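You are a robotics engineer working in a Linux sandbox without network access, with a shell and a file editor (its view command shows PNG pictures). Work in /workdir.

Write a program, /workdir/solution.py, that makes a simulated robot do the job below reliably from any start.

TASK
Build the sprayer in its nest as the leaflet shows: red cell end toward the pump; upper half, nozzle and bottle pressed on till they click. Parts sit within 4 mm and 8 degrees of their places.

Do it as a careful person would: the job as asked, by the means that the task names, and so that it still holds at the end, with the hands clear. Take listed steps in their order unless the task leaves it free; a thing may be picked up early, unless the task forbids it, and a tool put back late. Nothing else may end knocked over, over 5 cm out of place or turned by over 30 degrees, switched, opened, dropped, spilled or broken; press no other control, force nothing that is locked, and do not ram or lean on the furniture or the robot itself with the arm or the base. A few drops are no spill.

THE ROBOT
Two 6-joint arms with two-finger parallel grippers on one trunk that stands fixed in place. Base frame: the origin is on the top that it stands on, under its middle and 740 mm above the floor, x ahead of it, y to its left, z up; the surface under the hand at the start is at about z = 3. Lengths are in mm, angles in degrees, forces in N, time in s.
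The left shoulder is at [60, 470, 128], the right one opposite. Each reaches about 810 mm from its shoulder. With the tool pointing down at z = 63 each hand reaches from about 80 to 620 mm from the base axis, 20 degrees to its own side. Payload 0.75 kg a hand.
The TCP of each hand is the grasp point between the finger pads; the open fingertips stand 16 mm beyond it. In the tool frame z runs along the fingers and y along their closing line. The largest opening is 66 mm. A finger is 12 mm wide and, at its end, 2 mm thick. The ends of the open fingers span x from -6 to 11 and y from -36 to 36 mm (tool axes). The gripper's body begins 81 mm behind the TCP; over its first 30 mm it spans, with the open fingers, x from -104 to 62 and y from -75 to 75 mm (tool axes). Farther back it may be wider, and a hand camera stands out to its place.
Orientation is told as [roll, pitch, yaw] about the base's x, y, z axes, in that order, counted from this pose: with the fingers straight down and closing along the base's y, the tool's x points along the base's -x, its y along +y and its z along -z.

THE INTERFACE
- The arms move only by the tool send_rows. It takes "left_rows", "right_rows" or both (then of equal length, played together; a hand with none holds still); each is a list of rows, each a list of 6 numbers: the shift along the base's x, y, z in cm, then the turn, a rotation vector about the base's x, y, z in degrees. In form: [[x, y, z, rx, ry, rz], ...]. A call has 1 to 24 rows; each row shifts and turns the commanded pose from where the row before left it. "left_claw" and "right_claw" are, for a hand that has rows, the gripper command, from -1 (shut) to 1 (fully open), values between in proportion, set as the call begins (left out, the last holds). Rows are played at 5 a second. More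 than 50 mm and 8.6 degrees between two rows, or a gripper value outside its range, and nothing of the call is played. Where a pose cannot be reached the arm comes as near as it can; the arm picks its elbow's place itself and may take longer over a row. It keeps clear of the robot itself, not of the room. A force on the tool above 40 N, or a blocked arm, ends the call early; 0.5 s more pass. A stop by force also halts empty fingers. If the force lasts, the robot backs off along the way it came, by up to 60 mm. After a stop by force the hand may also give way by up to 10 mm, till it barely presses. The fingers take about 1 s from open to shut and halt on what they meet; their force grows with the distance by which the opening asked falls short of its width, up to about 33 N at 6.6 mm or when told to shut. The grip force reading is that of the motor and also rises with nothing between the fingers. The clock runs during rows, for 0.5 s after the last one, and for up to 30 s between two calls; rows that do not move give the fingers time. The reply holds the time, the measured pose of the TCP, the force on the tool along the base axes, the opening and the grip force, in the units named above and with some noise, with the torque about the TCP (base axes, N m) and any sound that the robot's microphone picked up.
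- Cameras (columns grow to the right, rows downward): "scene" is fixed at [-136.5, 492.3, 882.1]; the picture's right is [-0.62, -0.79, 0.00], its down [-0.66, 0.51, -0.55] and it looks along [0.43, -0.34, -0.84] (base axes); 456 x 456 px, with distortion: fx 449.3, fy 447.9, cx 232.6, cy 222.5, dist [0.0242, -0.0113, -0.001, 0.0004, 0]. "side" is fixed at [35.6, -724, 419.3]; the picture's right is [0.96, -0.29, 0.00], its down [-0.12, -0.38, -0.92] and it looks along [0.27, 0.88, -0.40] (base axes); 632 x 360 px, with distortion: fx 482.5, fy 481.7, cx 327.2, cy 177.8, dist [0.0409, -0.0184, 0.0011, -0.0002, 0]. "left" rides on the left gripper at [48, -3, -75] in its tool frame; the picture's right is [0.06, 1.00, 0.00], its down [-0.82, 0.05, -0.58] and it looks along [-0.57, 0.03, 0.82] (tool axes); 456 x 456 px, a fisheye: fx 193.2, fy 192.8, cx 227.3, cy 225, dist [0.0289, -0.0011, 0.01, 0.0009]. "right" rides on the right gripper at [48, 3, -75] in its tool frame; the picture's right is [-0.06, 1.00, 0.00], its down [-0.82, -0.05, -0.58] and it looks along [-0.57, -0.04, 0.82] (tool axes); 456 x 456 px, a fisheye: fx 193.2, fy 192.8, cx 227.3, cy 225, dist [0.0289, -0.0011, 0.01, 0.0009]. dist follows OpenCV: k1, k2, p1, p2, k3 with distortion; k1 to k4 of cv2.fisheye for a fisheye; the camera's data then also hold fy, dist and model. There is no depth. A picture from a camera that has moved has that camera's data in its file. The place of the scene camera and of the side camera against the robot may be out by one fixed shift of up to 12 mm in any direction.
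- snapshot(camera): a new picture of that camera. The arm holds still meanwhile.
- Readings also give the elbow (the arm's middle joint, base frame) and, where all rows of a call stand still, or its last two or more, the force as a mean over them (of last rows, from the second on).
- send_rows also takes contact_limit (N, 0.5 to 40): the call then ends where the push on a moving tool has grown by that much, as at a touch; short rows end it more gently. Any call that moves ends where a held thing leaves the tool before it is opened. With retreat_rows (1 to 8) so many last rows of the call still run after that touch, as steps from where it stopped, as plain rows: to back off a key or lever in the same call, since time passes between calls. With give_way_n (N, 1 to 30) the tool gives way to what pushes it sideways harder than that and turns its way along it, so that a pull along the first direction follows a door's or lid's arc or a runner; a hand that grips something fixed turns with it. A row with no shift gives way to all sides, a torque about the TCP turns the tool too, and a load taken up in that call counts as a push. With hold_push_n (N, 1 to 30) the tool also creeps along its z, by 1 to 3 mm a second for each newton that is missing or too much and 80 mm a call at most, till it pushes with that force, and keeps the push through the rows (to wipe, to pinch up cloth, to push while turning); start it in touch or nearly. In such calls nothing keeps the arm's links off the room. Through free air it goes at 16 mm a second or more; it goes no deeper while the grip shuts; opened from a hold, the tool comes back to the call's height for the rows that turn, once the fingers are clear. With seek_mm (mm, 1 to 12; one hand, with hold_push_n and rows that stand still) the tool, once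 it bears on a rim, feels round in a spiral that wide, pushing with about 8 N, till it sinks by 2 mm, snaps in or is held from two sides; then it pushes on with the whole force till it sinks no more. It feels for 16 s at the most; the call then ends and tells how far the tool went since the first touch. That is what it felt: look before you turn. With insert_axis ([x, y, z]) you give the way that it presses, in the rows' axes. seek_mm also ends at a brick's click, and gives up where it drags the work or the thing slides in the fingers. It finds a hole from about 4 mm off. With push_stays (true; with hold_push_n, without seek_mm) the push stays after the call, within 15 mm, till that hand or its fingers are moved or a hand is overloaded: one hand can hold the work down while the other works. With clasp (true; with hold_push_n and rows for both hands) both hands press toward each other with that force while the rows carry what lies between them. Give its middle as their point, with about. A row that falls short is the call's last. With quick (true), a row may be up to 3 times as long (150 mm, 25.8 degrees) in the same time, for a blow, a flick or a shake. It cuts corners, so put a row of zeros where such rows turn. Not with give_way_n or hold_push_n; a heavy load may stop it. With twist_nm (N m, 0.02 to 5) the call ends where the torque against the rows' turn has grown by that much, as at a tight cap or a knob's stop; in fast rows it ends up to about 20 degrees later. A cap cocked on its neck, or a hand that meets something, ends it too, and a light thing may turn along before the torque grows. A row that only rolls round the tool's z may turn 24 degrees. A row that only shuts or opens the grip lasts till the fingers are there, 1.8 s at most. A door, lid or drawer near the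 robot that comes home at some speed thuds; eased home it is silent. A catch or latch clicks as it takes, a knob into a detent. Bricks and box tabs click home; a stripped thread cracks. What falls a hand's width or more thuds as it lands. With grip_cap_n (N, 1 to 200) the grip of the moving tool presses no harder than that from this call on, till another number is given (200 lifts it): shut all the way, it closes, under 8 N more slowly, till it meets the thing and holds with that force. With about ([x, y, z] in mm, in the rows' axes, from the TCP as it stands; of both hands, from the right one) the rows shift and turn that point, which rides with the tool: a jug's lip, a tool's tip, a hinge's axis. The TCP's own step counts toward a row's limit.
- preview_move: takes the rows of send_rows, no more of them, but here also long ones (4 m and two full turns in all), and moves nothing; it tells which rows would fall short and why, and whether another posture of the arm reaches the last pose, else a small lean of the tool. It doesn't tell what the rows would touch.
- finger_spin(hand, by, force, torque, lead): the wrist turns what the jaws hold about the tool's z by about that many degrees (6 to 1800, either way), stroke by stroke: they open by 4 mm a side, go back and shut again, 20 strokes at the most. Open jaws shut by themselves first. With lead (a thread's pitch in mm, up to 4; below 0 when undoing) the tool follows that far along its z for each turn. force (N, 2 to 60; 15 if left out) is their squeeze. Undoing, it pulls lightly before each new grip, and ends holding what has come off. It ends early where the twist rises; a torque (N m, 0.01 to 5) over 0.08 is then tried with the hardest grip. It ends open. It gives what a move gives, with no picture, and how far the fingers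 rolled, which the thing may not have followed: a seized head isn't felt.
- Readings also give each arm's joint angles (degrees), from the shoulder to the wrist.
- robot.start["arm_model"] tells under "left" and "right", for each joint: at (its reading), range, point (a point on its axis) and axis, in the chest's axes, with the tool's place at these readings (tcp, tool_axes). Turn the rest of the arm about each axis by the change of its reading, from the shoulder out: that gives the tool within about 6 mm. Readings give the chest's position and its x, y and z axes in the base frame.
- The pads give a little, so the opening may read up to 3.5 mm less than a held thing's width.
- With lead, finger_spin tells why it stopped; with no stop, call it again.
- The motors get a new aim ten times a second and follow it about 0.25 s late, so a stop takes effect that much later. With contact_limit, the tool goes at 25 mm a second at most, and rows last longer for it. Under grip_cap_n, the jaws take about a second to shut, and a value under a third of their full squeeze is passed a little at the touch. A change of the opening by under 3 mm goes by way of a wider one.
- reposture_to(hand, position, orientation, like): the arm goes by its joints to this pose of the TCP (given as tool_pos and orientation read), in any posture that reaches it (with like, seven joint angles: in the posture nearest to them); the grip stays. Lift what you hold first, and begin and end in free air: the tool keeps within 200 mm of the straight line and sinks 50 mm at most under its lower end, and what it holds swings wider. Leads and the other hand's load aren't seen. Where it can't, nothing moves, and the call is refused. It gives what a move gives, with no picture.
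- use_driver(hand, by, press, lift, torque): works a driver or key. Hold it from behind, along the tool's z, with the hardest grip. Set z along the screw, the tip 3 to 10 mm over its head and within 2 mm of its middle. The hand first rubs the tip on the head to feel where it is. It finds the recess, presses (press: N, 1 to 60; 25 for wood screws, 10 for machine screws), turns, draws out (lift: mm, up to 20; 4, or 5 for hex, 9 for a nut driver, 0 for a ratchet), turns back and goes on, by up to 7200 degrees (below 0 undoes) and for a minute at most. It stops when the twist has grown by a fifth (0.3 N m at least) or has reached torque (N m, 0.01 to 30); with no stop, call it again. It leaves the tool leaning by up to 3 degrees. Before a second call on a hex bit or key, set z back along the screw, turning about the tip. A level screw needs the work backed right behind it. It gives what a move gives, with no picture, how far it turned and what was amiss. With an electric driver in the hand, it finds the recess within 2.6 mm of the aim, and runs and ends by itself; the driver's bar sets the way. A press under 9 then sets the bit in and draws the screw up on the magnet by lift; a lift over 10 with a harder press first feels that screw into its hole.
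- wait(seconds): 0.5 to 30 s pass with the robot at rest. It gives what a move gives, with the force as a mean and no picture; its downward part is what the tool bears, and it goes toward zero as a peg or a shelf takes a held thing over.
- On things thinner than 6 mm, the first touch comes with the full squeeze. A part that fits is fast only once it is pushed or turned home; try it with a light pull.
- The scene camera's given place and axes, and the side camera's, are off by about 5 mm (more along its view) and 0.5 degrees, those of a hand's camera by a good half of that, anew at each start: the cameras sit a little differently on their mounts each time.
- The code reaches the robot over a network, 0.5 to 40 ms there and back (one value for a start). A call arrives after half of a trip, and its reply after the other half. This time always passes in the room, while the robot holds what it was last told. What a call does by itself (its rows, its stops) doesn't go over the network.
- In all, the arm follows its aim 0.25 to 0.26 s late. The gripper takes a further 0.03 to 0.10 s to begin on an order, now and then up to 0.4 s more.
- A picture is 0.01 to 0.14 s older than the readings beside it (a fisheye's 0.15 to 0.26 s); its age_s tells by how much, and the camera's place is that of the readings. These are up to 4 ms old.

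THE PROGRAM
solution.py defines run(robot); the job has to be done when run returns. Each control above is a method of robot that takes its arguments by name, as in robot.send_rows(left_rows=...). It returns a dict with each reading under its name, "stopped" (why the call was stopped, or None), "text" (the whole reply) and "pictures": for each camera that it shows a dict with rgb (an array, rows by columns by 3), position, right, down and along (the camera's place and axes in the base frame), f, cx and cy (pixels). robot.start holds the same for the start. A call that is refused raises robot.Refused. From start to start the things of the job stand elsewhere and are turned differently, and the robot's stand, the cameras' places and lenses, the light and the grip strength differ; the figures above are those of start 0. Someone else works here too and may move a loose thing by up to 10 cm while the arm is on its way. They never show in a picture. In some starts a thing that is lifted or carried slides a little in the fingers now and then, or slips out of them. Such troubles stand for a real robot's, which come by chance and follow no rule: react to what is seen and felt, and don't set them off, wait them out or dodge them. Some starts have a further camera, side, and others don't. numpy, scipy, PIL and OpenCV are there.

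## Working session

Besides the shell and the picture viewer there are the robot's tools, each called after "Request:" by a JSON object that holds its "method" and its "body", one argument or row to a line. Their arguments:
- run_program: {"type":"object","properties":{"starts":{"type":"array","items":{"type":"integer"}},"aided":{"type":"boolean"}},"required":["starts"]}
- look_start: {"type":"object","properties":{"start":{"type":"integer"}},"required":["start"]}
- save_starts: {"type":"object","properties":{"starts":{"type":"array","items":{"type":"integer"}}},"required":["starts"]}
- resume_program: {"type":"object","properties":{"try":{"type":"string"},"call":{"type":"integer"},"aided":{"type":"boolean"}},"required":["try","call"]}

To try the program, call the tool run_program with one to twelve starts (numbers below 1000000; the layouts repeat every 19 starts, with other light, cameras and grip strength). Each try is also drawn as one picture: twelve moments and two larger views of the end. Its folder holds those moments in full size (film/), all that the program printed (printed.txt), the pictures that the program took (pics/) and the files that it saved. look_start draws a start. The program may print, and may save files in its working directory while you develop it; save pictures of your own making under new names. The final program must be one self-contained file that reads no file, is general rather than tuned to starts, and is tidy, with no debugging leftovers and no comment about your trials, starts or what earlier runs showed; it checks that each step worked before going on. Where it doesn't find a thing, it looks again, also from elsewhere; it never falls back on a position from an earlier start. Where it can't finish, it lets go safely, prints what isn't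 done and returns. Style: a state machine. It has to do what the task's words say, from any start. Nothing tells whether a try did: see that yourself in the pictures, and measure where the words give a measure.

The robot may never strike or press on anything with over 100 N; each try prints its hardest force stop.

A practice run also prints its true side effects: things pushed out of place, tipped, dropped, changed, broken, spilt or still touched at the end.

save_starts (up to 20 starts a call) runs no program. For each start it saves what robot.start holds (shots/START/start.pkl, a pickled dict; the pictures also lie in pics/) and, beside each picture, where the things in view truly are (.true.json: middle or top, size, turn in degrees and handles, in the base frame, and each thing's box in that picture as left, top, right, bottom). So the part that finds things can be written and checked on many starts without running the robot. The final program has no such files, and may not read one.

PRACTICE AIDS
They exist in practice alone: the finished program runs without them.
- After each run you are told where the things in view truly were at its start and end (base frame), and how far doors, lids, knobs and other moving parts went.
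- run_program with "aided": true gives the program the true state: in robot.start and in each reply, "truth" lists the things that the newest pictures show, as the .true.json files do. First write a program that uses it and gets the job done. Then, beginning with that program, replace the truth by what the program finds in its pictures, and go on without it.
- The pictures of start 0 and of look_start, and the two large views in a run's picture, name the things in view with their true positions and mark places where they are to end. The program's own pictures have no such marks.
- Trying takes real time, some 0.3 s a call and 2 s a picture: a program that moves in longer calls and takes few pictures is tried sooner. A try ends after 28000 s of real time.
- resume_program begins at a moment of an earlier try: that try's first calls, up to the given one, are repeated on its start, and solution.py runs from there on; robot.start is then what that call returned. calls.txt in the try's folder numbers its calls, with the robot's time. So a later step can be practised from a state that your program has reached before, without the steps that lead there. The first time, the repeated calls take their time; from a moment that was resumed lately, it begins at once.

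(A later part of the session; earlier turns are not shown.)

```bash
cd /workdir; cat src/c_*.py
```

```text
# ---------------------------------------------------------------- pictures and what they tell

class View:
    """One picture of a hand's fisheye camera."""

    def __init__(self, picture):
        self.rgb = cv2.GaussianBlur(picture['rgb'].astype(np.float32), (0, 0), 0.5)
        self.focal = np.array([picture['f'], picture['fy']])
        self.centre = np.array([picture['cx'], picture['cy']])
        self.dist = np.array(picture['dist'])
        u, _, v = np.linalg.svd(np.array([picture['right'], picture['down'], picture['along']]).T)
        self.told = frame(picture['position'])
        self.told[:3, :3] = u @ v
        self.pose = self.told
        red, green, blue = cv2.split(self.rgb + 8)
        cool = 2 * (blue - red) / (blue + red)
        self.tints = {'dark': -np.log(red + green + blue + 70), 'white': blue / 128, 'shell': blue / 128,
                      'grey': cool, 'blue': cool, 'pale': blue / 128 + 3 * cool, 'cream': red / 128 - 2 * cool,
                      'cell': (red + blue - 2 * green) / 250, 'any': cv2.merge([green / 128, cool * 2])}

    def pixels(self, points):
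        local = carry(inv(self.pose), points)
        off = np.maximum(norm(local[..., :2]), 1e-9)
        angle = np.arctan2(off, local[..., 2])
        bent = angle * np.polyval(np.r_[self.dist[::-1], 1], angle ** 2)
        return self.centre + self.focal * local[..., :2] * (bent / off)[..., None]

    def covers(self, pixels):
        """Whether pixels lie in the lens's circle and above the gripper's body."""
        return (norm(pixels - self.centre) < 1.1 * self.focal[0]) & (pixels[..., 1] < self.centre[1] + 0.6 * self.focal[1])

    def edges(self, pixels, normals, tints, span):
        """How far along each normal the nearest clear fall of its tint lies; nan where there is none."""
        steps = np.arange(-span - 1, span + 1.01, 0.5)
        found = np.full(len(pixels), np.nan)
        for tint in set(tints):
            i = np.flatnonzero(tints == tint)
            line = pixels[i, None] + normals[i, None] * steps[None, :, None]
            side = normals[i, None, ::-1] * [1, -1]
            level = sum(cv2.remap(self.tints[tint], (line + k * side).astype(np.float32), None, cv2.INTER_LINEAR)
                        for k in (-1, 0, 1)) / 3
            fall = level[:, :-2] - level[:, 2:]
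            fall = (norm(fall) if tint == 'any' else fall) * self.covers(line[:, 1:-1])
            peak = (fall[:, 1:-1] >= fall[:, :-2]) & (fall[:, 1:-1] >= fall[:, 2:])
            merit = np.where(peak, fall[:, 1:-1], 0) * np.exp(-0.5 * (steps[2:-2] / (0.8 * span)) ** 2)
            row, j = np.arange(len(i)), merit.argmax(1)
            a, b, c = fall[row, j], fall[row, j + 1], fall[row, j + 2]
            fine = np.clip(0.5 * (a - c) / np.minimum(a - 2 * b + c, -1e-9), -0.5, 0.5)
            found[i] = np.where(merit[row, j] > 0.04, steps[j + 2] + 0.5 * fine, np.nan)
        return found

    def sample(self, tint, points, blocked):
        """A tint at rows of points in space; nan where the picture does not show them."""
        pixels = self.pixels(points).astype(np.float32)
        shows = self.covers(pixels) & ~blocked(points.reshape(-1, 3)).reshape(points.shape[:2])
        return np.where(shows, cv2.remap(self.tints[tint], pixels, None, cv2.INTER_LINEAR), np.nan)

    def slopes(self, tint, ground):
        """For sixteen headings, how clearly a tint falls that way at each point of a level grid."""
        pixels = self.pixels(ground).astype(np.float32)
        headings = np.arange(16) * math.pi / 8
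        fall = np.zeros((16, *ground.shape[:2]), np.float32)
        for plane in cv2.split(self.tints[tint]):
            plane = cv2.GaussianBlur(plane, (0, 0), 0.8)
            steep = np.hypot(*[cv2.Sobel(plane, -1, *order) for order in ((1, 0), (0, 1))]) / 8
            steep, level = [cv2.remap(image, pixels, None, cv2.INTER_LINEAR) for image in (steep, plane)]
            bearing = np.arctan2(-cv2.Sobel(level, -1, 1, 0), -cv2.Sobel(level, -1, 0, 1))
            agree = np.cos(bearing - headings[:, None, None].astype(np.float32))
            agree = np.abs(agree) if tint == 'any' else np.maximum(agree, 0)
            fall = np.maximum(fall, agree ** 8 * np.clip(steep / 0.04 - 0.2, 0, 1))
        return np.array([cv2.dilate(image, np.ones((3, 3))) for image in fall * self.covers(pixels)])

    def spot(self, shape, rest, blocked, turns=None, count=6):
        """The poses, with their merits, at which the outline of a body lying like `rest` best matches the picture."""
        points, out, tints = shape.from_above(rest)
        middle = points.mean(0)
        radius = norm(points[:, :2] - middle[:2]).max()
        step = float(np.clip(radius / 22, 1.2, 3))
        cells = int(min(1.25 * self.pose[2, 3] + radius / 2, 200 * step) / step)
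        x, y = np.meshgrid(*[self.pose[axis, 3] + np.arange(-cells, cells + 1) * step for axis in (0, 1)], indexing='ij')
        ground = np.dstack([x, y, 0 * x + middle[2]])
        coarse = ground[::4, ::4]
        hidden = blocked(coarse.reshape(-1, 3)).reshape(coarse.shape[:2]) | ~self.covers(self.pixels(coarse))
        hidden = np.kron(hidden, np.ones((4, 4), bool))[:len(x), :len(x)]
        pad = int(radius / step) + 2
        falls = {tint: np.pad(np.where(hidden, np.float32(0.2), self.slopes(tint, ground)), ((0, 0), (pad, pad), (pad, pad)),
                              constant_values=0.2) for tint in set(tints)}
        best, turned = np.zeros(x.shape, np.float32), np.zeros(x.shape)
        for turn in np.arange(*(turns or (0, 360)), min(2 * step / radius / RAD, 8)):
            swing = spin(z=turn)
            offsets = (carry(swing, points - middle)[:, :2] / step).round().astype(int) + pad
            sectors = ((np.arctan2(out[:, 1], out[:, 0]) / RAD + turn) / 22.5).round().astype(int) % 16
            merit = np.zeros(x.shape, np.float32)
            for (i, j), sector, tint in zip(offsets, sectors, tints):
                merit += falls[tint][sector, i:i + len(x), j:j + len(x)]
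            turned[merit > best], best = turn, np.maximum(merit, best)
        found = []
        for _ in range(count):
            i, j = np.unravel_index(cv2.GaussianBlur(best, (0, 0), 0.6).argmax(), best.shape)
            found.append((float(best[i, j]) / len(points), frame(ground[i, j], (0, 0, turned[i, j])) @ frame(-middle) @ rest))
            best[norm(ground - ground[i, j]) < 0.4 * radius] = 0
        return found


class Thing:
    """A body with its believed pose: in the base frame, or in the tool frame of the arm that holds it."""

    def __init__(self, name, shape, world):
        self.name, self.shape = name, shape
        self.own, self.holder, self.known = np.eye(4), None, False
        self.freedom, self.bed, self.least = np.ones(6), None, 0.0
        self.slot = world.enlist(np.ones(6))

    @property
    def pose(self):
        return self.holder.pose() @ self.own if self.holder else self.own

    def state(self):
        return self.own

    def restore(self, state, change):
        self.own = state @ frame(change[:3], change[3:])


class World:
    """One Kalman filter over the poses of all things and the errors of both arms' readings."""

    def __init__(self):
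        self.cov = np.zeros((0, 0))
        self.things, self.arms, self.clicks = [], [], 0

    def enlist(self, doubt):
        start = len(self.cov)
        self.cov = np.pad(self.cov, (0, len(doubt)))
        slot = np.arange(start, len(self.cov))
        self.cov[slot, slot] = np.square(doubt)
        return slot

    def add(self, name, shape):
        self.things.append(Thing(name, shape, self))
        return self.things[-1]

    def suppose(self, thing, pose, doubt, holder=None):
        """Believe a new pose, with this doubt along and about the thing's own axes."""
        thing.own, thing.holder, thing.known = pose, holder, True
        self.cov[thing.slot] = self.cov[:, thing.slot] = 0
        self.loosen(thing, doubt)

    def loosen(self, thing, doubt):
        self.cov[thing.slot, thing.slot] += np.square(doubt * thing.freedom)

    def hinge(self, thing, angle, doubt):
        """Believe that a held thing has swung between the pads by about this angle."""
        pad, axis = thing.holder.grip.point, thing.own[1, :3]
        thing.own = thing.own @ frame(pad, axis * angle) @ frame(-pad)
        swing = np.r_[np.cross(pad, axis) * RAD, axis] * thing.freedom * doubt
        self.cov[np.ix_(thing.slot, thing.slot)] += np.outer(swing, swing)

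    def outline(self, view, thing, poses):
        """The points of a thing's outline that should show as edges, with their outward directions and tints.

        Also gives what share of the whole outline they are.
        """
        eye, pose = view.pose[:3, 3], poses[thing]
        size = np.ptp(thing.shape.points, axis=0).max() / norm(carry(pose, thing.shape.points.mean(0)) - eye)
        points, out, solids = thing.shape.outline(carry(inv(pose), eye), np.clip(size / 25, 0.008, 0.03))
        points, out, tints = carry(pose, points), out @ pose[:3, :3].T, thing.shape.tints[solids]
        probes, cues = points + out * 0.006 * norm(points - eye)[:, None], tints.astype(object)

        def shown(other, among):
            back, margin = inv(poses[other]), 1.2 if other is not thing and other.holder else 0.0
            depth = other.shape.pierced(carry(back, eye), carry(back, probes[among]), margin)
            alike = (tints[among, None] == other.shape.tints) & np.isfinite(depth)
            on_grey = np.isfinite(depth.min(1)) & (other.shape.tints[depth.argmin(1)] == 'grey')
            cues[among[on_grey & (tints[among] == 'shell')]] = 'cream'
            return among[~(alike | (depth < 1)).any(1)]
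        whole = shown(thing, np.arange(len(points)))
        shows = whole[view.covers(view.pixels(points[whole]))]
        for other in poses:
            if other is not thing and other is not thing.bed:
                shows = shown(other, shows)
        return (points[shows], out[shows], cues[shows]), len(shows) / max(len(whole), 1)

    def equations(self, view, arm, thing, sample, span, hint=None):
        """Misfits of a thing's outline in pixels, and how they change with each of the filter's unknowns."""
        points, out, tints = sample
        pixels = view.pixels(points)
        slope = np.stack([view.pixels(points + 0.1 * axis) - pixels for axis in np.eye(3)], 1) / 0.1
        run = np.einsum('ni,nij->nj', np.cross(out, unit(points - view.pose[:3, 3])), slope)
        normals = unit(run[:, ::-1] * [1, -1])
        normals *= np.sign(np.einsum('ni,nij,nj->n', out, slope, normals))[:, None]
        if hint is None:
            misfit = view.edges(pixels, normals, tints, span)
        else:
            misfit = ((view.pixels(carry(view.pose @ hint @ inv(thing.pose), points)) - pixels) * normals).sum(1)
        pull = np.einsum('nij,nj->ni', slope, normals)
        rows = np.zeros((len(points), len(self.cov)))
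        pose = thing.pose
        rows[:, thing.slot] = np.c_[pull @ pose[:3, :3], np.cross(points - pose[:3, 3], pull) @ pose[:3, :3] * RAD]
        for mover, sign in ((arm, -1), (thing.holder, 1)):
            if mover and thing.holder is not arm:
                rows[:, mover.slot] = sign * np.c_[pull, np.cross(points - mover.pose()[:3, 3], pull) * RAD] @ mover.error_map()
        return misfit, rows, pixels

    def fit(self, view, arm, things, hints=None):
        """Fit the things' outlines to a picture. Gives for each the share of its visible outline that was
        found, and the share that is visible. Hints are rough poses in the camera's frame to start from.
        """
        owners = self.things + self.arms
        states = [owner.state() for owner in owners]
        change, size = np.zeros(len(self.cov)), len(self.cov)
        scores, info = {}, np.zeros((size, size))
        spans = {}
        for shrink in (8,) * 2 * bool(hints) + (1, 1, 0.7, 0.5, 0.35, 0.25, 0.15, 0, 0):
            view.pose = arm.pose() @ arm.mount
            poses = {thing: thing.pose for thing in self.things if thing.known}
            info, pull = np.zeros((size, size)), np.zeros(size)
            view.marks = []  #DEV
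            for thing in things:
                sample, visible = self.outline(view, thing, poses)
                if len(sample[0]) < 8 or visible < thing.least:
                    scores[thing] = (0.0, 0.0)
                    continue
                if thing not in spans:
                    rows = self.equations(view, arm, thing, sample, 2)[1]
                    spans[thing] = min(2.5 * np.sqrt(((rows @ self.cov) * rows).sum(1).mean()), 14)
                span = 2 + shrink * spans[thing]
                misfit, rows, pixels = self.equations(view, arm, thing, sample, span, hints[thing] if shrink > 1 else None)
                view.marks.append((pixels, misfit))  #DEV
                scores[thing] = (float(np.mean(np.abs(misfit) < 1)), visible)
                spread, misfit = span / 4, np.nan_to_num(misfit, nan=1e3)
                weight = (1 + (misfit / spread) ** 2) ** -1.5 / min(spread, 4) ** 2 * min(0.3, 30 / len(misfit))
                info += rows.T @ (rows * weight[:, None])
                pull += rows.T @ (weight * misfit)
            change = self.cov @ np.linalg.solve(np.eye(size) + info @ self.cov, pull + info @ change)
            for owner, state in zip(owners, states):
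                owner.restore(state, change[owner.slot])
        cov = np.linalg.solve(np.eye(size) + self.cov @ info, self.cov)
        self.cov = (cov + cov.T) / 2
        view.pose = arm.pose() @ arm.mount
        return scores

    def listen(self, reply):
        """Keep count of the latches that are engaged."""
        heard = str(reply.get('heard'))
        self.clicks += heard.count('snap') - heard.count('pop')
        if reply.get('heard'): dbg('   HEARD', heard, self.clicks)  #DEV

    def memo(self):
        return self.cov.copy(), [owner.state() for owner in self.things + self.arms]

    def recall(self, memo):
        self.cov = memo[0].copy()
        for owner, state in zip(self.things + self.arms, memo[1]):
            owner.restore(state, np.zeros(len(owner.slot)))
```

```bash
cd /workdir; cat src/d_*.py src/e_*.py
```

```text
# ---------------------------------------------------------------- the arms

class Trouble(Exception):
    """A step did not go as it should."""


class Arm:
    """One arm: its kinematics, the errors of its readings, and moves that allow for its joints' friction."""

    JOINTS = [0, 1, 3, 4, 5, 6]
    DRIFT = np.array([1.2, 1.2, 1.2, 0.4, 0.4, 0.4])

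    def __init__(self, robot, side, world):
        self.robot, self.side, self.world = robot, side, world
        start, model = robot.start, robot.start['arm_model'][side]
        chest = np.array(start['chest position']).round()
        self.zero = np.array(model['at'])[self.JOINTS]
        self.range = np.array(model['range'])[self.JOINTS]
        self.pivots = np.array(model['point'])[self.JOINTS] + chest
        self.axes = unit(np.array(model['axis'])[self.JOINTS])
        u, _, v = np.linalg.svd(np.array(model['tool_axes']).T)
        self.rest = frame(np.array(model['tcp']) + chest)
        self.rest[:3, :3] = u @ v
        self.q, self.aim, self.sag = self.zero.copy(), self.zero.copy(), np.zeros(6)
        self.error = np.zeros(12)
        self.slot = world.enlist(np.r_[np.full(6, 1.6), self.DRIFT])
        world.arms.append(self)
        self.fingers = world.add(side + ' fingers', None)
        world.suppose(self.fingers, np.eye(4), (3, 3, 4, 0.2, 0.2, 0.2), self)
        self.opening, self.held, self.grip, self.hold = None, None, None, None
        self.take(start)
        self.told_mount = inv(self.chain(self.q)[0]) @ View(start['pictures'][side]).told
        self.mount = self.told_mount

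    @property
    def friction(self):
        """By how many degrees each joint trails its command; the shoulder's friction grows with the reach."""
        reach = norm(self.chain(self.q)[0][:2, 3] - self.pivots[0, :2])
        return np.array([0.15, 0.15 + 0.00135 * reach, 0.31, 0.16, 0.16, 0.15])

    def chain(self, q):
        """The tool's pose at these joint angles, and its change per degree of each joint."""
        link, pivots, axes = np.eye(4), [], []
        for pivot, axis, angle in zip(self.pivots, self.axes, q - self.zero):
            pivots.append(carry(link, pivot))
            axes.append(link[:3, :3] @ axis)
            joint = frame(turn=axis * angle)
            joint[:3, 3] = pivot - joint[:3, :3] @ pivot
            link = link @ joint
        tool = link @ self.rest
        return tool, np.c_[np.cross(axes, tool[:3, 3] - pivots) * RAD, axes].T

    def solve(self, tool, q):
        """Joint angles near q that give this pose by the readings, or None."""
        weight = np.array([1, 1, 1, 3, 3, 3.0])
        for _ in range(30):
            now, slope = self.chain(q)
            miss, slope = gap(tool, now) * weight, slope * weight[:, None]
            if norm(miss) < 0.005:
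                return q
            step = np.linalg.solve(slope.T @ slope + 0.002 * np.eye(6), slope.T @ miss)
            q = q + step * min(1, 25 / np.abs(step).max())
        return None

    def posture(self, tool, margin=0.0):
        """Joint angles, well inside the arm's reach and clear of the stand, that truly put the tool at this pose, or None."""
        tool = moved(tool, -self.error[6:])
        out, now = tool[:3, 3] - 200 * tool[:3, 2] - self.pivots[1], self.rest[:3, 3] - self.pivots[1]
        if out[0] < 10 and abs(out[1]) > 410 and out[1] * self.pivots[0, 1] < 0:
            return None
        q = self.zero.copy()
        q[0] += (math.atan2(out[1], out[0]) - math.atan2(now[1], now[0])) / RAD * self.axes[0, 2]
        now, slope = self.chain(q)
        q[5] += gap(tool, now)[3:] @ slope[3:, 5]
        q = self.solve(tool, q)
        if q is None:
            return None
        q = (q - self.error[:6] + 180) % 360 - 180
        low = np.maximum(self.range[:, 0] + 3, [-180, -180, 19, -100, 15, -180]) + margin * np.array([1, 1, 3.5, 1, 1, 1])
        high = np.minimum(self.range[:, 1] - 3, [180, 180, 180, 100, 180, 180]) - margin
        return q if (q > low).all() and (q < high).all() else None

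    def pose(self, q=None):
        """Where the tool truly is, now or at other readings."""
        return moved(self.chain((self.q if q is None else q) + self.error[:6])[0], self.error[6:])

    def error_map(self):
        return np.c_[self.chain(self.q + self.error[:6])[1], np.eye(6)]

    def state(self):
        return self.error

    def restore(self, state, change):
        self.error = state + change

    def arrive(self, q):
        """Take a new reading of the posture; what was known of the local error fades with the way gone."""
        way, self.q = gap(self.chain(q)[0], self.chain(self.q)[0]), q
        keep = math.exp(-(norm(way[:3]) + 2 * norm(way[3:])) / 200)
        local, cov = self.slot[6:], self.world.cov
        self.error = self.error * np.repeat([1, keep], 6)
        cov[local] *= keep
        cov[:, local] *= keep
        cov[local, local] += self.DRIFT ** 2 * (1 - keep ** 2)

    def take(self, reply):
        """Take in a reply; the readings of the joints and of the tool's pose make up for each other's rounding."""
        tool = frame(reply[self.side + '_tool_pos'])
        tool[:3, :3] = Rotation.from_euler('xyz', reply[self.side + '_orientation'], degrees=True).as_matrix()
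        q = np.array(reply[self.side + '_joint angles'])[self.JOINTS]
        rough, slope = self.chain(q)
        self.arrive(q + np.linalg.solve(slope.T @ slope + 1.5 * np.eye(6), slope.T @ gap(tool @ DOWN, rough)))
        self.force = np.array(reply.get(self.side + '_mean force', reply[self.side + '_wrist_force']))
        self.world.listen(reply)
        opening = reply[self.side + '_opening']
        if self.opening is None or abs(opening - self.opening) > 0.3:
            self.opening, self.fingers.shape = opening, finger_shape(opening)

    def snap(self):
        reply = self.robot.snapshot(camera=self.side)
        self.world.listen(reply)
        view = View(reply['pictures'][self.side])
        q = self.solve(view.told @ inv(self.told_mount), self.q)
        self.arrive(self.q if q is None else q)
        local = self.slot[6:]
        self.world.cov[local, local] += (self.DRIFT * 0.25) ** 2
        view.pose = self.pose() @ self.mount
        return view

    def sync(self):
        """Make the commanded pose a known one: where the tool is now."""
        tool = self.chain(self.q)[0]
        turn = Rotation.from_matrix((tool @ DOWN)[:3, :3]).as_euler('xyz', degrees=True)
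        self.aim = self.q.copy()
        self.take(self.robot.reposture_to(hand=self.side, position=tool[:3, 3].tolist(), orientation=turn.tolist(),
                                          like=np.insert(self.q, 2, 0).tolist()))

    def play(self, aims, still=0, opening=None):
        """Command these joint angles one after the other, then stand still for some rows."""
        aims = [self.aim] + [q for a, b in zip([self.aim] + aims, aims) for q in self.ramp(a, b)]
        poses = [self.chain(q)[0] for q in aims]
        rows = [(gap(b, a) * [0.1, 0.1, 0.1, 1, 1, 1]).tolist() for a, b in zip(poses, poses[1:])] + [[0.0] * 6] * still
        claw = {} if opening is None else {self.side + '_claw': float(np.clip(opening / 33 - 1, -1, 1))}
        for first in range(0, len(rows), 24):
            reply = self.robot.send_rows(**{self.side + '_rows': rows[first:first + 24]}, **claw)
            self.take(reply)
            if reply['stopped'] or 'out of reach' in reply['text']:
                dbg('CUT', self.side, reply['stopped'], [l for l in reply['text'].split('\n') if 'reach' in l])  #DEV
                self.sync()
                if not reply['stopped']:
                    self.play([aims[max(np.argmin(norm(np.array(aims) - self.q)) - 2, 0)]], 2)
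                raise Trouble('the %s arm was stopped: %s' % (self.side, reply['stopped'] or 'out of reach'))
        self.aim = aims[-1]

    def line(self, start, goal, stride=35.0):
        """Joint angles on the way from one posture to another, with the tool on a straight line."""
        first = self.chain(start)[0]
        way = self.chain(goal)[0][:3, 3] - first[:3, 3]
        count = math.ceil(max(norm(way) / stride, np.abs(goal - start).max() / (stride / 5), 1))
        path = []
        for share in np.arange(1, count + 1) / count:
            q = start + (goal - start) * share
            tool = self.chain(q)[0]
            tool[:3, 3] = first[:3, 3] + way * share
            straight = self.solve(tool, q)
            path.append(q if straight is None else straight)
        return path

    def follow(self, path, still=0, learn=0.6, opening=None):
        """Lead the joints along a path, each one ahead by its friction; learn their sag from what is left."""
        aims, slack, friction = [], self.aim - self.q - self.sag, self.friction
        for before, q in zip([self.q] + path, path):
            slack = np.where(np.abs(q - before) > 0.02, friction * np.sign(q - before), slack)
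            aims.append(q + self.sag + slack)
        self.play(aims, still, opening)
        self.sag = self.sag + learn * np.clip(path[-1] - self.q, -2, 2)

    def ramp(self, start, end):
        """Joint aims from one to another, in steps that fit in a row."""
        way = gap(self.chain(end)[0], self.chain(start)[0])
        count = math.ceil(max(norm(way[:3]) / 46, norm(way[3:]) / 8, 1))
        return [start + (end - start) * share for share in np.arange(1, count + 1) / count]

    def trim(self, tool, weight):
        """One small move toward a pose, made with those joints alone that are worth breaking loose."""
        slope = self.error_map()[:, :6] * weight[:, None]
        miss = gap(tool, self.pose()) * weight
        best = None
        for choice in range(1, 64):
            loose = (choice >> np.arange(6)) & 1 > 0
            step = np.zeros(6)
            step[loose] = np.linalg.lstsq(slope[:, loose], miss, rcond=None)[0]
            cost = np.sum((miss - slope @ step) ** 2) + np.sum((0.1 * slope[:, loose]) ** 2)
            if best is None or cost < best[0]:
                best = cost, loose, step
        _, loose, step = best
        goal = self.q + step
        self.play([np.where(loose, goal + self.sag + self.friction * np.sign(step), self.aim)], 1)
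        self.sag = self.sag + 0.35 * np.clip(goal - self.q, -0.8, 0.8) * loose

    def settle(self, tool, within, weight=(1, 1, 0.3, 0.4, 0.4, 0.4), tries=10):
        """Trim until the tool is this near to a pose, or bears on something."""
        weight = np.array(weight)
        for i in range(tries):
            if norm(gap(tool, self.pose()) * weight) < within * (1 + i / tries) or self.force[2] > 12:
                break
            self.trim(tool, weight)
        dbg('   settle', i, gap(tool, self.pose()).round(1))  #DEV

    def go(self, tool, stride=35.0, still=0, **options):
        goal = self.posture(tool)
        if goal is None:
            raise Trouble('a pose is out of the %s arm\'s reach' % self.side)
        self.follow(self.line(self.q, goal, stride), still, **options)

    def sweep(self, height):
        """The step that lifts the tool by this much along the arc about the shoulder."""
        arc = self.error_map()[:, 1]
        return arc / arc[2] * height

    def touch_down(self, depth, force):
        """Lower the tool by the shoulder alone, so that no other joint strays, till it bears with this force."""
        start, idle = self.pose()[2, 3], self.force[2]
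        aim = self.aim.copy()
        aim[1] = max(aim[1], self.q[1] + self.sag[1] + 0.35)
        while start - self.pose()[2, 3] < depth:
            before, aim = self.pose()[2, 3], aim + [0, 0.27, 0, 0, 0, 0]
            self.play([aim], 2)
            lag = (aim - self.q - self.sag)[1] - self.friction[1]
            if before - self.pose()[2, 3] < 0.4 and (self.force[2] - max(idle, 1) > force and lag > 0.1 or lag > 0.15 * force):
                break
        dbg('   touch', round(start - self.pose()[2, 3], 1), 'F', round(idle, 1), self.force[2], 'lag', (aim - self.q - self.sag)[1].round(1))  #DEV

    def ease(self, still=1, opening=None):
        """Stop pressing."""
        slack = np.clip(self.aim - self.q - self.sag, -0.6 * self.friction, 0.6 * self.friction)
        self.play([self.q + self.sag + slack], still, opening)


# ---------------------------------------------------------------- the parts, their grips and their places

class Grip:
    """Where the pads meet a part, in its own frame. With yaw 0 they close along its y; the hand may lean about that."""

    LEANS = (0, 10, -10, 20, -20, 30, -30, 38, -38, 45, -45)

    def __init__(self, point, width, yaw=0.0, bite=4.0, room=9.0, cost=0.0, leans=LEANS, flips=(0, 180)):
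        self.point, self.width, self.yaw, self.bite, self.room = np.array(point), width, yaw, bite, room
        self.cost, self.leans, self.flips = cost, leans, flips

    def tools(self):
        """Each pose of the tool that makes this grip, with how awkward it is."""
        for flip in self.flips:
            for lean in self.leans:
                yield (frame(self.point, (0, 0, self.yaw)) @ spin(y=lean) @ spin(z=flip) @ DOWN
                       @ frame((-3, 0, self.bite - 15.4)), self.cost + abs(lean) / 10)


def handle_grips(height):
    grips = [Grip((x, 9.5 - 0.05 * x, height), 15, -3, room=10, cost=0.5 + abs(x + 84) / 30) for x in (-84, -108)]
    grips += [Grip((x, 70.6 - 0.056 * x, height), 35, -3.2, room=9, cost=abs(x + 66) / 30) for x in (-66, -88, -110)]
    return grips + [Grip((-142.3, 40, height), 14.5, 90, room=10, cost=3.5)]


def crest(view, pose, blocked, tint, stations, radius):
    """A tint along some lines on the side of a round body that faces the camera."""
    eye = carry(inv(pose), view.pose[:3, 3])
    angles = math.atan2(eye[2], eye[1]) + np.arange(-42, 43, 14) * RAD
    points = [[[x, radius * math.cos(angle), radius * math.sin(angle)] for x in stations] for angle in angles]
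    return view.sample(tint, carry(pose, points), blocked)


def red_end(view, pose, blocked):
    level = np.median(crest(view, pose, blocked, 'blue', (-19, -8, 3, 18, 21), 7), 0)
    return (level[:3].min() - level[3:].max()) / 0.5


def black_ring(view, pose, blocked):
    """A narrow dark ring on an even white head, behind an even motor."""
    x = np.arange(-24, 28, 0.5)
    level = np.log(crest(view, pose, blocked, 'white', x, 12.5) + 0.05)
    motor, head, ring, cap = [level[:, among] for among in (x < -4, (x > 5) & (x < 17), abs(x - 21) < 2.5, x > 23)]
    uneven = np.abs(motor[:, 8:] + motor[:, :-8] - 2 * motor[:, 4:-4]).max() + head.std(1).max()
    return np.median(np.minimum(head.mean(1), cap.max(1)) - ring.min(1)) / (0.16 + 3 * uneven)


def roughness(view, pose, blocked, height):
    lines = [[[x, y, height] for y in np.arange(-90, 45, 3.0)] for x in (-14, -7, 0, 7, 14)]
    steps = np.abs(np.diff(np.log(view.sample('white', carry(pose, lines), blocked) + 0.05)))
    steps = steps[np.isfinite(steps)]
    return np.percentile(steps, 60) if len(steps) > 60 else np.nan


def ribs(view, pose, blocked):
    return roughness(view, pose, blocked, -8) / 0.022


def smooth_back(view, pose, blocked):
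    return 0.022 / (roughness(view, pose, blocked, 17) + 1e-3)


class Part:
    """What is known of a part beforehand.

    seat: its pose in the lower half's frame; free: how far back from there it is clear of everything;
    drop: how far above it is let go; entry: the way it is pushed on; stock: its pose on the tray, in the nest's frame;
    ledge: a shift from its seat to beside its groove, and how much higher it stands there;
    rests: the ways it can lie on a level surface; axis: the axis that it is round about;
    mark: a test, passed above 1, that tells it and its direction from what has the same outline.
    """

    def __init__(self, name, shape, seat, grips, free, rests, drop=0.0, entry=None, stock=None, ledge=None, axis=None,
                 mark=None):
        self.name, self.shape, self.seat, self.grips, self.free, self.rests = name, shape, seat, grips, free, rests
        self.drop, self.entry, self.stock, self.ledge, self.axis, self.mark = drop, entry, stock, ledge, axis, mark


def lying(height, *turn):
    return frame((0, 0, height), turn or (0, 0, 0))


def rod_grips(width, bite, shift):
    return [Grip((x, 0, 0), width, bite=bite, room=room, cost=abs(x) / shift + (9 - room) / 5)
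            for x in (0, shift, -shift) for room in (9, 4)]


HOUSING_IN_NEST = frame((58.2, -0.2, 27.5))
PARTS = {part.name: part for part in [
    Part('lower half', LOWER, frame(), handle_grips(-6.5), 20, [lying(20.5, 0, -2.45, 0)], mark=ribs),
    Part('cell', CELL, frame((-98.8, 80.3, -5)), rod_grips(14.3, 3.5, 9), 12, [lying(7.2)], drop=7, axis=0, mark=red_end),
    Part('pump', PUMP, frame((0, 12, 0), (0, 0, -90)), rod_grips(24, 4, 12), 13, [lying(12)], drop=5, axis=0,
         mark=black_ring),
    Part('collar', COLLAR, frame((-26.7, -57.9, 0)), [Grip((0, 0, 7), 22.6, 90, room=6)], 10, [lying(13.2)], axis=0,
         stock=frame((-55, -241.7, 20)), ledge=((4.5, 0, 0), 2.6)),
    Part('muzzle plate', MUZZLE, frame((0, -95, 0)), [Grip((0, 0, 11), 4.9, bite=4.5, room=7)], 10, [lying(17)],
         stock=frame((109.8, -277.7, 23.3)), ledge=((0, 4.5, 0), 1.85)),
    Part('switch panel', PANEL, frame((0, 94.5, 0)), [Grip((0, 0, 11), 6, bite=4.5, room=7)], 10, [lying(17)],
         stock=frame((109.9, -204.3, 23.3)), ledge=((0, 5, 0), 2.25)),
    Part('upper half', UPPER, frame(), handle_grips(7), 12, [lying(0)], mark=smooth_back),
    Part('nozzle', NOZZLE, frame((0, -107.5, 0)), [Grip((0, -1, 0), 17.5, 90, bite=1.2, room=7, leans=(-17,), flips=(180,))],
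         13, [lying(8.5)], entry=np.array([0, 1, 0]), axis=1, stock=frame((48.9, -307.5, 15.3))),
    Part('bottle', BOTTLE, frame((-73, -57.9, 0)), [Grip((-5, 0, 0), 36, bite=6)], 23, [lying(18)],
         entry=np.array([1, 0, 0]), axis=0, stock=frame((-46.1, -302.8, 24.3))),
]}
PRESS_POINTS = [(-38, 38, 13.4), (0, -55, 19.6), (0, 70, 19.6), (-110, 78, 13.4), (-5, 10, 19.6)]
BODY = [(x, side * y) for x, y in ((62, 35), (25, 75), (0, 25), (-30, 75), (-67, 57), (-104, 40)) for side in (-1, 0, 1)]
HAND = np.vstack([[(x, y, z) for x, y in BODY for z in (-81, -111)], box(-40, 40, -40, 40, -220, -220)])
```

```bash
cd /workdir; cat src/f_*.py
```

```text
# ---------------------------------------------------------------- the workplace: looking, travelling, gripping

class Bench:
    """Both arms and what is known of the things on the table."""

    CRUISE, WALL = 95, 392
    OUTLOOKS = [(0, 10), (-140, -50), (-160, -190), (20, -190), (20, -400), (-140, -330), (110, -90), (-130, 130), (-70, 280),
                (80, 250), (220, 300), (200, 440), (-70, 430), (-200, 280), (60, -540), (-120, -500)]

    def __init__(self, robot):
        self.robot, self.world = robot, World()
        self.arms = [Arm(robot, side, self.world) for side in ('left', 'right')]
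        self.nest = self.world.add('nest', NEST_AND_TRAY)
        self.things = {name: self.world.add(name, part.shape) for name, part in PARTS.items()}
        for name, thing in self.things.items():
            thing.part, thing.bite, thing.tried = PARTS[name], 0.0, []
            if thing.part.axis is not None:
                thing.freedom[3 + thing.part.axis] = 0
        self.lower, self.upper = self.things['lower half'], self.things['upper half']
        self.things['cell'].bed, self.lower.least = self.lower, 0.12
        self.seated = []

    # ---- seeing

    def calibrate(self, arm, view):
        """Find where the camera sits against the fingers."""
        if self.world.fit(view, arm, [arm.fingers])[arm.fingers][0] < 0.7:
            self.world.suppose(arm.fingers, np.eye(4), (3, 3, 4, 0.2, 0.2, 0.2), arm)
            return False
        arm.mount = inv(arm.fingers.own) @ arm.mount
        self.world.suppose(arm.fingers, np.eye(4), np.zeros(6), arm)
        view.pose = arm.pose() @ arm.mount
        return True

    def orient(self, arm, view):
        """Find the nest in a picture, and with it how far the arm's readings are out."""
        merit, pose = view.spot(self.nest.shape, frame(), self.blocker(view, [arm.fingers]), (-6, 7), 1)[0]
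        memo, hints, known = self.world.memo(), {self.nest: inv(view.pose) @ pose}, self.nest.known
        if not known:
            self.world.suppose(self.nest, frame(pose[:3, 3]), (40, 40, 0, 0, 0, 1))
        found, visible = self.world.fit(view, arm, [self.nest], hints)[self.nest]
        dbg('   orient', arm.side, round(merit, 2), round(found, 2), round(visible, 2), self.nest.own[:2, 3])  #DEV
        if found > 0.7 and visible > 0.15:
            return True
        self.world.recall(memo)
        self.nest.known = known
        return False

    def study(self, arm, view, *things):
        """Fit these things and the fixed ones to a picture; give those that it bears out."""
        anchors = [self.nest] + [self.lower] * (self.lower in self.seated)
        fitted = [thing for thing in dict.fromkeys(anchors + list(things)) if thing.known]
        memo = self.world.memo()
        scores = self.world.fit(view, arm, fitted)
        for thing in fitted[1:]:
            if scores[thing][0] > (0.75 if thing in things else 0.62) or thing not in things and scores[thing][1] < 0.25:
                continue
            before, best, enough = memo, self.world.memo(), max(scores[thing][0] + 0.12, 0.6)
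            for swing in (0, 6, -6, 12, -12, 19, -19, 26, -26, 34, -34):
                if swing and (not thing.holder or scores[thing][0] > 0.65):
                    break
                self.world.recall(before)
                self.world.loosen(thing, np.full(6, 3) if swing or thing not in things else (5, 5, 4, 6, 6, 7))
                if thing.holder:
                    self.world.hinge(thing, swing, 5)
                wide, again = self.world.memo(), self.world.fit(view, arm, fitted)
                if again[thing][0] > enough:
                    dbg('   widened', thing.name, swing, scores[thing])  #DEV
                    memo, best, scores, enough = wide, self.world.memo(), again, again[thing][0]
            self.world.recall(best)
        dbg('   look', len(self.robot.log) - 1, arm.side[0], ' '.join('%s %.2f/%.2f' % (t.name, *scores[t]) for t in fitted if scores[t][1]))  #DEV
        self.robot.note(view)  #DEV
        seen = [thing for thing in fitted if scores[thing][0] > 0.45]
        if any(scores[thing][1] and thing not in seen for thing in fitted):
            self.world.recall(memo)
            self.world.fit(view, arm, seen)
        return [thing for thing in seen if thing not in things or not self.mark(view, thing) < 0.3]

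    def mark(self, view, thing):
        """How clearly a part shows what tells it from others and end from end; nan where that is hidden."""
        if thing.part.mark is None or thing.holder or thing in self.seated:
            return np.nan
        return thing.part.mark(view, thing.pose, self.blocker(view, [arm.fingers for arm in self.arms]))

    def look(self, arm, *things):
        return self.study(arm, arm.snap(), *things)

    def blocker(self, view, things):
        """A test for which points in space are hidden by these things or by the leaflet, or lie off the table."""
        def blocked(points):
            x, y, _ = carry(inv(self.nest.own), points).T
            hidden = ((x > 175) & (y < 160) & (y > -410) | (x > self.WALL + 25)) & self.nest.known
            for thing in things:
                back = inv(thing.pose)
                hidden |= (thing.shape.pierced(carry(back, view.pose[:3, 3]), carry(back, points), 1.5) < 1).any(1)
            return hidden
        return blocked

    def others(self, thing):
        return [other for other in self.things.values() if other.known and other is not thing and not other.holder]

    def relief(self, points, bodies):
        """The height of the highest of some (shape, pose) bodies, or of the table, under each point."""
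        points = points * [1, 1, 0]
        eye, height = points.mean(0) + [0, 0, 1e4], np.zeros(len(points))
        for shape, pose in bodies:
            back = inv(pose)
            height = np.maximum(height, 1e4 * (1 - shape.pierced(carry(back, eye), carry(back, points)).min(1)))
        return height

    def recognise(self, arm, view, thing, anywhere=False):
        """Try the likely poses of a part in a picture. If none holds, gives the best place for a closer look."""
        part, eye = thing.part, view.pose[:3, 3]
        blocked = self.blocker(view, [arm.fingers] + [other for other in self.others(thing) if not anywhere])
        guesses = [guess for rest in part.rests for guess in view.spot(part.shape, raised(rest, 3), blocked)]
        lead, last = None, thing.own
        for merit, pose in sorted(guesses, key=lambda guess: -guess[0])[:6]:
            if merit < 0.42:
                break
            lift = np.median(self.relief(carry(pose, part.shape.points), [(self.nest.shape, self.nest.own)])) - 3
            pose = moved(pose, (eye - pose[:3, 3]) * lift / (eye[2] - pose[2, 3]))
            doubt = (8, 8, 1.5, 1, 1, 4) if thing in (self.lower, self.upper) else (4, 4, 4, 5, 5, 6)
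            doubt = np.maximum(doubt, 5 * anywhere)
            for flip in (0, 180) if part.axis is not None else (0,):
                memo = self.world.memo()
                self.world.suppose(thing, moved(pose, (0, 0, 0, 0, 0, flip)), doubt)
                found, visible = self.world.fit(view, arm, [thing])[thing]
                mark = self.mark(view, thing) if part.mark else 2
                dbg('   guess', len(self.robot.log) - 1, thing.name, '%.2f' % merit, thing.own[:3, 3].round(), round(heading(thing.own)), '%.2f/%.2f mark %.1f' % (found, visible, mark))  #DEV
                if found > 0.65 and visible > 0.6 and mark > 1 and norm(thing.own[:3, 3] - eye) < 1.35 * eye[2]:
                    return None
                if lead is None and found > 0.6 and not mark < 0.4:
                    lead = carry(thing.own, part.shape.points.mean(0))
                self.world.recall(memo)
        thing.known, thing.own = False, last
        return lead

    def search(self, thing):
        """Look for a part where it was last seen, then all over the table, then once more from other angles.

        Gives the arm that saw it, or None.
        """
        last = carry(thing.own, thing.shape.points.mean(0))
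        places = sorted((carry(self.nest.own, (x, y, 0)) for x, y in self.OUTLOOKS), key=lambda place: norm(place - last))
        for distance, turn in ((220, 0), (190, 50)):
            queue, followed = [last] + places, []
            while queue:
                place = queue.pop(0)
                close = thing not in (self.lower, self.upper) and any(place is lead for lead in followed)
                arm, view = self.peer(place, 150 if close else distance, turn)
                if arm is None:
                    continue
                self.study(arm, view)
                for other in [other for other in self.things.values() if not other.known and other is not thing]:
                    if other not in self.seated:
                        self.recognise(arm, view, other)
                lead = self.recognise(arm, view, thing)
                if not thing.known and (turn or place is last):
                    lead = self.recognise(arm, view, thing, anywhere=True)
                if thing.known:
                    return arm
                if lead is not None and len(followed) < 6 and all(norm(lead - old) > 30 for old in followed):
                    followed.append(lead)
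                    queue.insert(0, lead)
        return None

    # ---- travelling

    def intrusion(self, points):
        """How deep points lie in the room of the leaflet behind the nest, of the wall, or of the robot's stand."""
        x, y, z = carry(inv(self.nest.own), points).T
        depth = np.min([x - 145 - 0.5 * z, 180 - y, y + 430, 290 - z], 0)
        depth = np.maximum(depth, 3 * (points[:, 0] - self.nest.own[0, 3] - self.WALL)) * self.nest.known
        depth = np.maximum(depth, 5 * (np.where(z < 75, 65, 40) - np.hypot(points[:, 0].clip(0), points[:, 1])))
        for arm in self.arms:
            depth = np.maximum(depth, np.minimum(95 - norm(points[:, :2] - arm.pivots[0, :2]), 190 - z))
        return max(depth.max(), 0)

    def cramped(self, tool, load=None):
        """How far the hand, and what it carries, would reach into room that is better left alone."""
        hand = carry(tool, HAND)
        points = hand if load is None else np.vstack([hand, carry(tool @ load.own, load.shape.points[::7])])
        return max(self.intrusion(points), 3 * (48 - hand[:, 2].min()))

    def above(self, arm, tool, height):
        """The posture over a pose at a height, drawn in toward the shoulder as far as the reach demands."""
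        tool = raised(tool, max(height - tool[2, 3], 0))
        inward = np.r_[unit(arm.pivots[0, :2] - tool[:2, 3]), 0]
        for draw in range(0, 120, 8):
            q = arm.posture(moved(tool, inward * draw))
            if q is not None:
                return q
        return arm.posture(tool) if height <= tool[2, 3] else None

    def hover(self, arm, tool, stride, **options):
        """Go straight to a pose in free air, or as near to it as the reach allows."""
        goal = self.above(arm, tool, 0)
        arm.follow(arm.line(arm.q, arm.q if goal is None else goal, stride), **options)

    def travel(self, arm, tool, opening=None, alone=True):
        """Go to a pose, or as nearly over it as the reach allows, by way of a safe height."""
        goal = self.above(arm, tool, 0)
        if goal is None:
            raise Trouble('a pose is out of the %s arm\'s reach' % arm.side)
        way, stops = gap(tool, arm.pose()), [arm.q, goal]
        if norm(way[:2]) > 25 or np.abs(goal - arm.q).max() > 15:
            if alone:
                self.make_way(arm)
            ends = [self.above(arm, end, self.CRUISE) for end in (arm.pose(), tool)]
            first, last = [stop if end is None else end for stop, end in zip(stops, ends)]
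            stops = [arm.q, first, *self.detour(arm, first, last), last, goal]
        path = [q for a, b in zip(stops, stops[1:]) if b is goal or np.abs(a - b).max() > 0.3 for q in arm.line(a, b)]
        arm.follow(path, still=2, opening=opening)

    def detour(self, arm, first, last):
        """Postures to pass through, if the straight way is cramped."""
        def worst(*stops):
            return max(self.cramped(arm.chain(q)[0], arm.held) for a, b in zip(stops, stops[1:]) for q in arm.line(a, b, 60))

        def shifted(q, step):
            tool = moved(arm.chain(q)[0], step)
            return arm.solve(tool, q) if arm.posture(tool) is not None else None
        best, enough = (worst(first, last), []), max(worst(first, first), worst(last, last)) + 3
        middle = arm.line(first, last)
        for step in ((0, 0, 90), (-70, 0, 40), (0, 70, 70), (-70, 70, 50), (70, 0, 70), (0, -70, 70), (-130, 0, 50)):
            for stops in ([middle[len(middle) // 2]], [first, last], [first], [last]):
                if best[0] <= enough:
                    return best[1]
                stops = [shifted(q, np.array(step)) for q in stops]
                if all(q is not None for q in stops):
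                    best = min(best, (worst(first, *stops, last), stops), key=lambda option: option[0])
        if best[0] > enough: dbg('   CRAMPED WAY', best[0], enough)  #DEV
        return min(best, (worst(first, self.home(arm), last), [self.home(arm)]), key=lambda option: option[0])[1]

    def home(self, arm):
        return arm.posture(frame((250, 0.8 * arm.pivots[0, 1], 170)) @ DOWN)

    def send_home(self, arm):
        first = self.above(arm, arm.pose(), 130)
        first, last = arm.q if first is None else first, self.home(arm)
        stops = [arm.q, first, *self.detour(arm, first, last), last]
        arm.follow([q for a, b in zip(stops, stops[1:]) for q in arm.line(a, b)])

    def mate(self, arm):
        return self.arms[arm is self.arms[0]]

    def make_way(self, arm):
        """Send the other arm to its own side."""
        other = self.mate(arm)
        if abs(other.pose()[1, 3]) < 0.6 * abs(other.pivots[0, 1]) or other.pose()[2, 3] < 130:
            self.send_home(other)

    def outlook(self, arm, point, distance, slant, lean, turn=0.0):
        """The tool pose that has the camera look at a point from its shoulder's side, or None if it can't be taken."""
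        out = point[:2] - arm.pivots[0, :2]
        bearing = frame((*point[:2], 10), (0, 0, math.atan2(out[1], out[0]) / RAD + turn))
        tool = bearing @ spin(y=-lean) @ DOWN
        tool[:3, 3] = carry(bearing @ spin(y=-slant), (0, 0, distance)) - tool[:3, :3] @ arm.mount[:3, 3]
        return tool if tool[2, 3] > 70 and self.cramped(tool) < 5 and arm.posture(tool, 3) is not None else None

    def peer(self, point, distance, turn=0.0, wanted=0.0):
        """The arm that can look at a point on the table from most nearly the wanted slant, and its picture."""
        options = [(abs(slant - wanted) + norm(point[:2] - arm.pivots[0, :2]) / 30, arm, slant)
                   for arm in self.arms for slant in (0, 10, -10, 22, 30, 40, 50)]
        for _, arm, slant in sorted(options, key=lambda option: option[0]):
            tool = self.outlook(arm, point, distance, slant, max(slant - 8, 0), turn)
            if tool is not None:
                self.travel(arm, tool, opening=66)
                return arm, arm.snap()
        return None, None

    def survey(self, point, turn, *things, slant=0.0):
        """Look at some things round a point from above; give those that the picture bears out."""
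        arm, view = self.peer(point, 190 - slant, turn, slant)
        return self.study(arm, view, *things) if arm else []

    def post_lookout(self, arm, housing):
        """Bring the other arm to where it sees the housing from beside this one, and give it; None if it can't."""
        other = self.mate(arm)
        point = carry(housing, (-30, 60 * np.sign(other.pivots[0, 1]), 0))
        for slant, distance in ((32, 210), (38, 230), (45, 250), (50, 300)):
            tool = self.outlook(other, point, distance, slant, slant)
            if tool is not None:
                mine, theirs = [carry(pose, np.vstack([HAND, box(0, 0, -40, 40, 16, 16)])) for pose in (arm.pose(), tool)]
                across = unit((mine.mean(0) - theirs.mean(0)) * [1, 1, 0])
                if (mine @ across).min() - (theirs @ across).max() > 20:
                    self.travel(other, tool, opening=66, alone=False)
                    return other
        return None

    # ---- gripping

    def stubbed(self, thing, pose, grip, hold):
        """How deep the open fingers would go into the table or into what lies beside a part."""
        half = grip.width / 2
        fingers = [[x, side * y, z] for side in (-1, 1) for z, xs, thick in ((15.4, (-2, 3, 8), 2.6), (0, (-8, 1, 11), 9.3))
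                   for x in xs for y in (half + 1.5, half + grip.room, half + grip.room + thick)]
        fingers = carry(pose @ hold, fingers)
        bodies = [(other.shape, other.pose) for other in self.others(thing) + [self.nest] if other not in self.seated]
        return max((self.relief(fingers, bodies) + 1 - fingers[:, 2]).max(), 0)

    def plan(self, thing, start, target):
        """The least awkward way to take a thing from a pose to another: its cost, and the arm, the grip and the
        tool's pose in the thing's frame. Ways like those that have failed cost more.
        """
        options = [(cost + (self.cramped(start @ hold) + self.cramped(target @ hold)) / 4, grip, hold)
                   for grip in thing.part.grips for hold, cost in grip.tools()]
        back = np.zeros(3) if thing.part.entry is None else -thing.part.entry * thing.part.free
        best, approaches = (12, None), (raised(start, 20), raised(target @ frame(back), thing.part.free))
        for cost, grip, hold in sorted(options, key=lambda option: option[0]):
            if cost < best[0]:
                cost += min(self.stubbed(thing, start, grip, hold), 8)
            for arm in self.arms if cost < best[0] else ():
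                postures = [arm.posture(pose @ hold, 3) for pose in (start, target)]
                if all(q is not None for q in postures) and all(arm.posture(pose @ hold, 1) is not None for pose in approaches):
                    total = cost + sum(max(50 - q[2], 0) / 20 + max(q[2] - 132, 0) / 5 + abs(q[5]) / 1000 for q in postures)
                    total += max(46 - postures[1][2], 0) / 2 * (thing.part.entry is None)
                    total += sum(2 for q in postures for old in thing.tried if np.abs(q - old).max() < 8)
                    best = min(best, (total, (arm, grip, hold)), key=lambda option: option[0])
        if best[1] and start is thing.own: dbg('   plan', thing.name, round(best[0], 1), best[1][0].side, best[1][1].point, best[1][1].room, 'lean', round(math.acos(min(1, -(start @ best[1][2])[2, 2])) / RAD))  #DEV
        return best

    def pinch(self, thing, arm, grip, hold):
        """Close the fingers on a thing, looking at it on the way down."""
        def over(back):
            return thing.pose @ hold @ frame((0, 0, thing.bite - back))

        def sight():
            if thing not in self.look(arm, thing):
                thing.known, thing.tried = False, []
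                raise Trouble('the %s is not where it was' % thing.name)
        top = thing.shape.points[:, 2].max() - grip.point[2] + grip.bite
        thing.tried.append(arm.posture(thing.pose @ hold))
        self.travel(arm, over(top + 30), opening=grip.width + 2 * grip.room)
        self.world.loosen(thing, (2, 2, 0.3, 0.3, 0.3, 2))
        sight()
        arm.go(over(top + 4), 15, still=2)
        sight()
        arm.settle(over(top + 4), 1.2)
        arm.go(over(0), 6, still=1, learn=0.3)
        arm.settle(over(0), 0.9, (0.7, 0.7, 1, 0.3, 0.3, 0.3), 5)
        arm.ease(9, opening=0)
        own = inv(arm.pose()) @ thing.pose
        dbg('   gripped', thing.name, arm.opening, gap(own, inv(hold)).round(1))  #DEV
        if not grip.width - 4 < arm.opening < grip.width + 1.8:
            thing.bite = np.clip(thing.bite + (1 if arm.opening < grip.width else -1), -1.5, 1.5)
            arm.play([], 6, opening=grip.width + 2 * grip.room)
            raise Trouble('the fingers did not close on the %s' % thing.name)
        own[1, 3] -= carry(own, grip.point)[1]
        self.world.suppose(thing, own, (1.5, 1.5, 1.5, 2, 2, 2), arm)
        arm.held, arm.grip, arm.hold = thing, grip, inv(own)
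        thing.tried.pop()

    def watch(self, arm, lookout=None):
        """See how the held part lies in the fingers, with the hand's own camera or with the other one."""
        self.world.loosen(arm.held, (0.5, 0.5, 0.5, 1, 1, 0.7) if lookout else np.full(6, 0.5))
        self.world.hinge(arm.held, 0, 1)
        if arm.opening < arm.grip.width - 4.2 or arm.held not in self.look(lookout or arm, arm.held):
            raise Trouble('the %s does not lie in the fingers as it should' % arm.held.name)
        if self.dangles(arm):
            raise Trouble('the %s has swung in the fingers' % arm.held.name)

    def dangles(self, arm):
        """Whether a held housing half has swung so far between the pads that it has to be taken afresh."""
        return arm.held in (self.lower, self.upper) and norm(gap(arm.held.own, inv(arm.hold))[3:]) > 14

    def carriage(self, arm):
        """The tool's pose in the held part's frame when that is put down; a dangling part rights itself as it lands."""
        return arm.hold if self.dangles(arm) else inv(arm.held.own)

    def poke(self, point, force, first):
        """Bear with shut fingertips on a point, given in the lower half's frame. Gives the arm; None if neither reaches."""
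        holds = [frame(point, (0, 0, yaw)) @ DOWN @ frame((-3, 0, -15.4)) for yaw in (0, 45, -45, 90, -90)]
        for hold in holds:
            for arm in (first, self.mate(first)):
                tool = self.lower.pose @ hold
                if arm.posture(tool, 5) is not None and not self.cramped(tool):
                    self.travel(arm, raised(tool, 25), opening=0)
                    arm.play([], 4)
                    self.jostle()
                    self.look(arm)
                    tool = self.lower.pose @ hold
                    arm.go(moved(tool, arm.sweep(9)), 8, still=2)
                    arm.settle(moved(tool, arm.sweep(8)), 1.2)
                    arm.touch_down(18, force)
                    return arm
        return None

    def jostle(self, slide=1.0):
        """Allow for the housing having slid in the nest at a touch."""
        self.world.loosen(self.lower, (slide, slide, 0.1, 0.1, 0.1, 0.5))

    def let_go(self, arm, room=4.0):
        """Stop pressing, open the fingers a little and draw the hand back."""
        if arm.held and not arm.held.part.drop:
            arm.ease()
        if arm.held:
            self.world.suppose(arm.held, arm.held.pose, (1.5, 1.5, 2, 2, 2, 2))
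        arm.held = None
        arm.play([], 7, opening=arm.opening + 1 + 2 * room)
        self.hover(arm, arm.pose() @ frame((0, 0, -12)), 5, learn=0)
        self.hover(arm, arm.pose() @ frame((0, 0, -25)), 15, still=4, opening=66)
```

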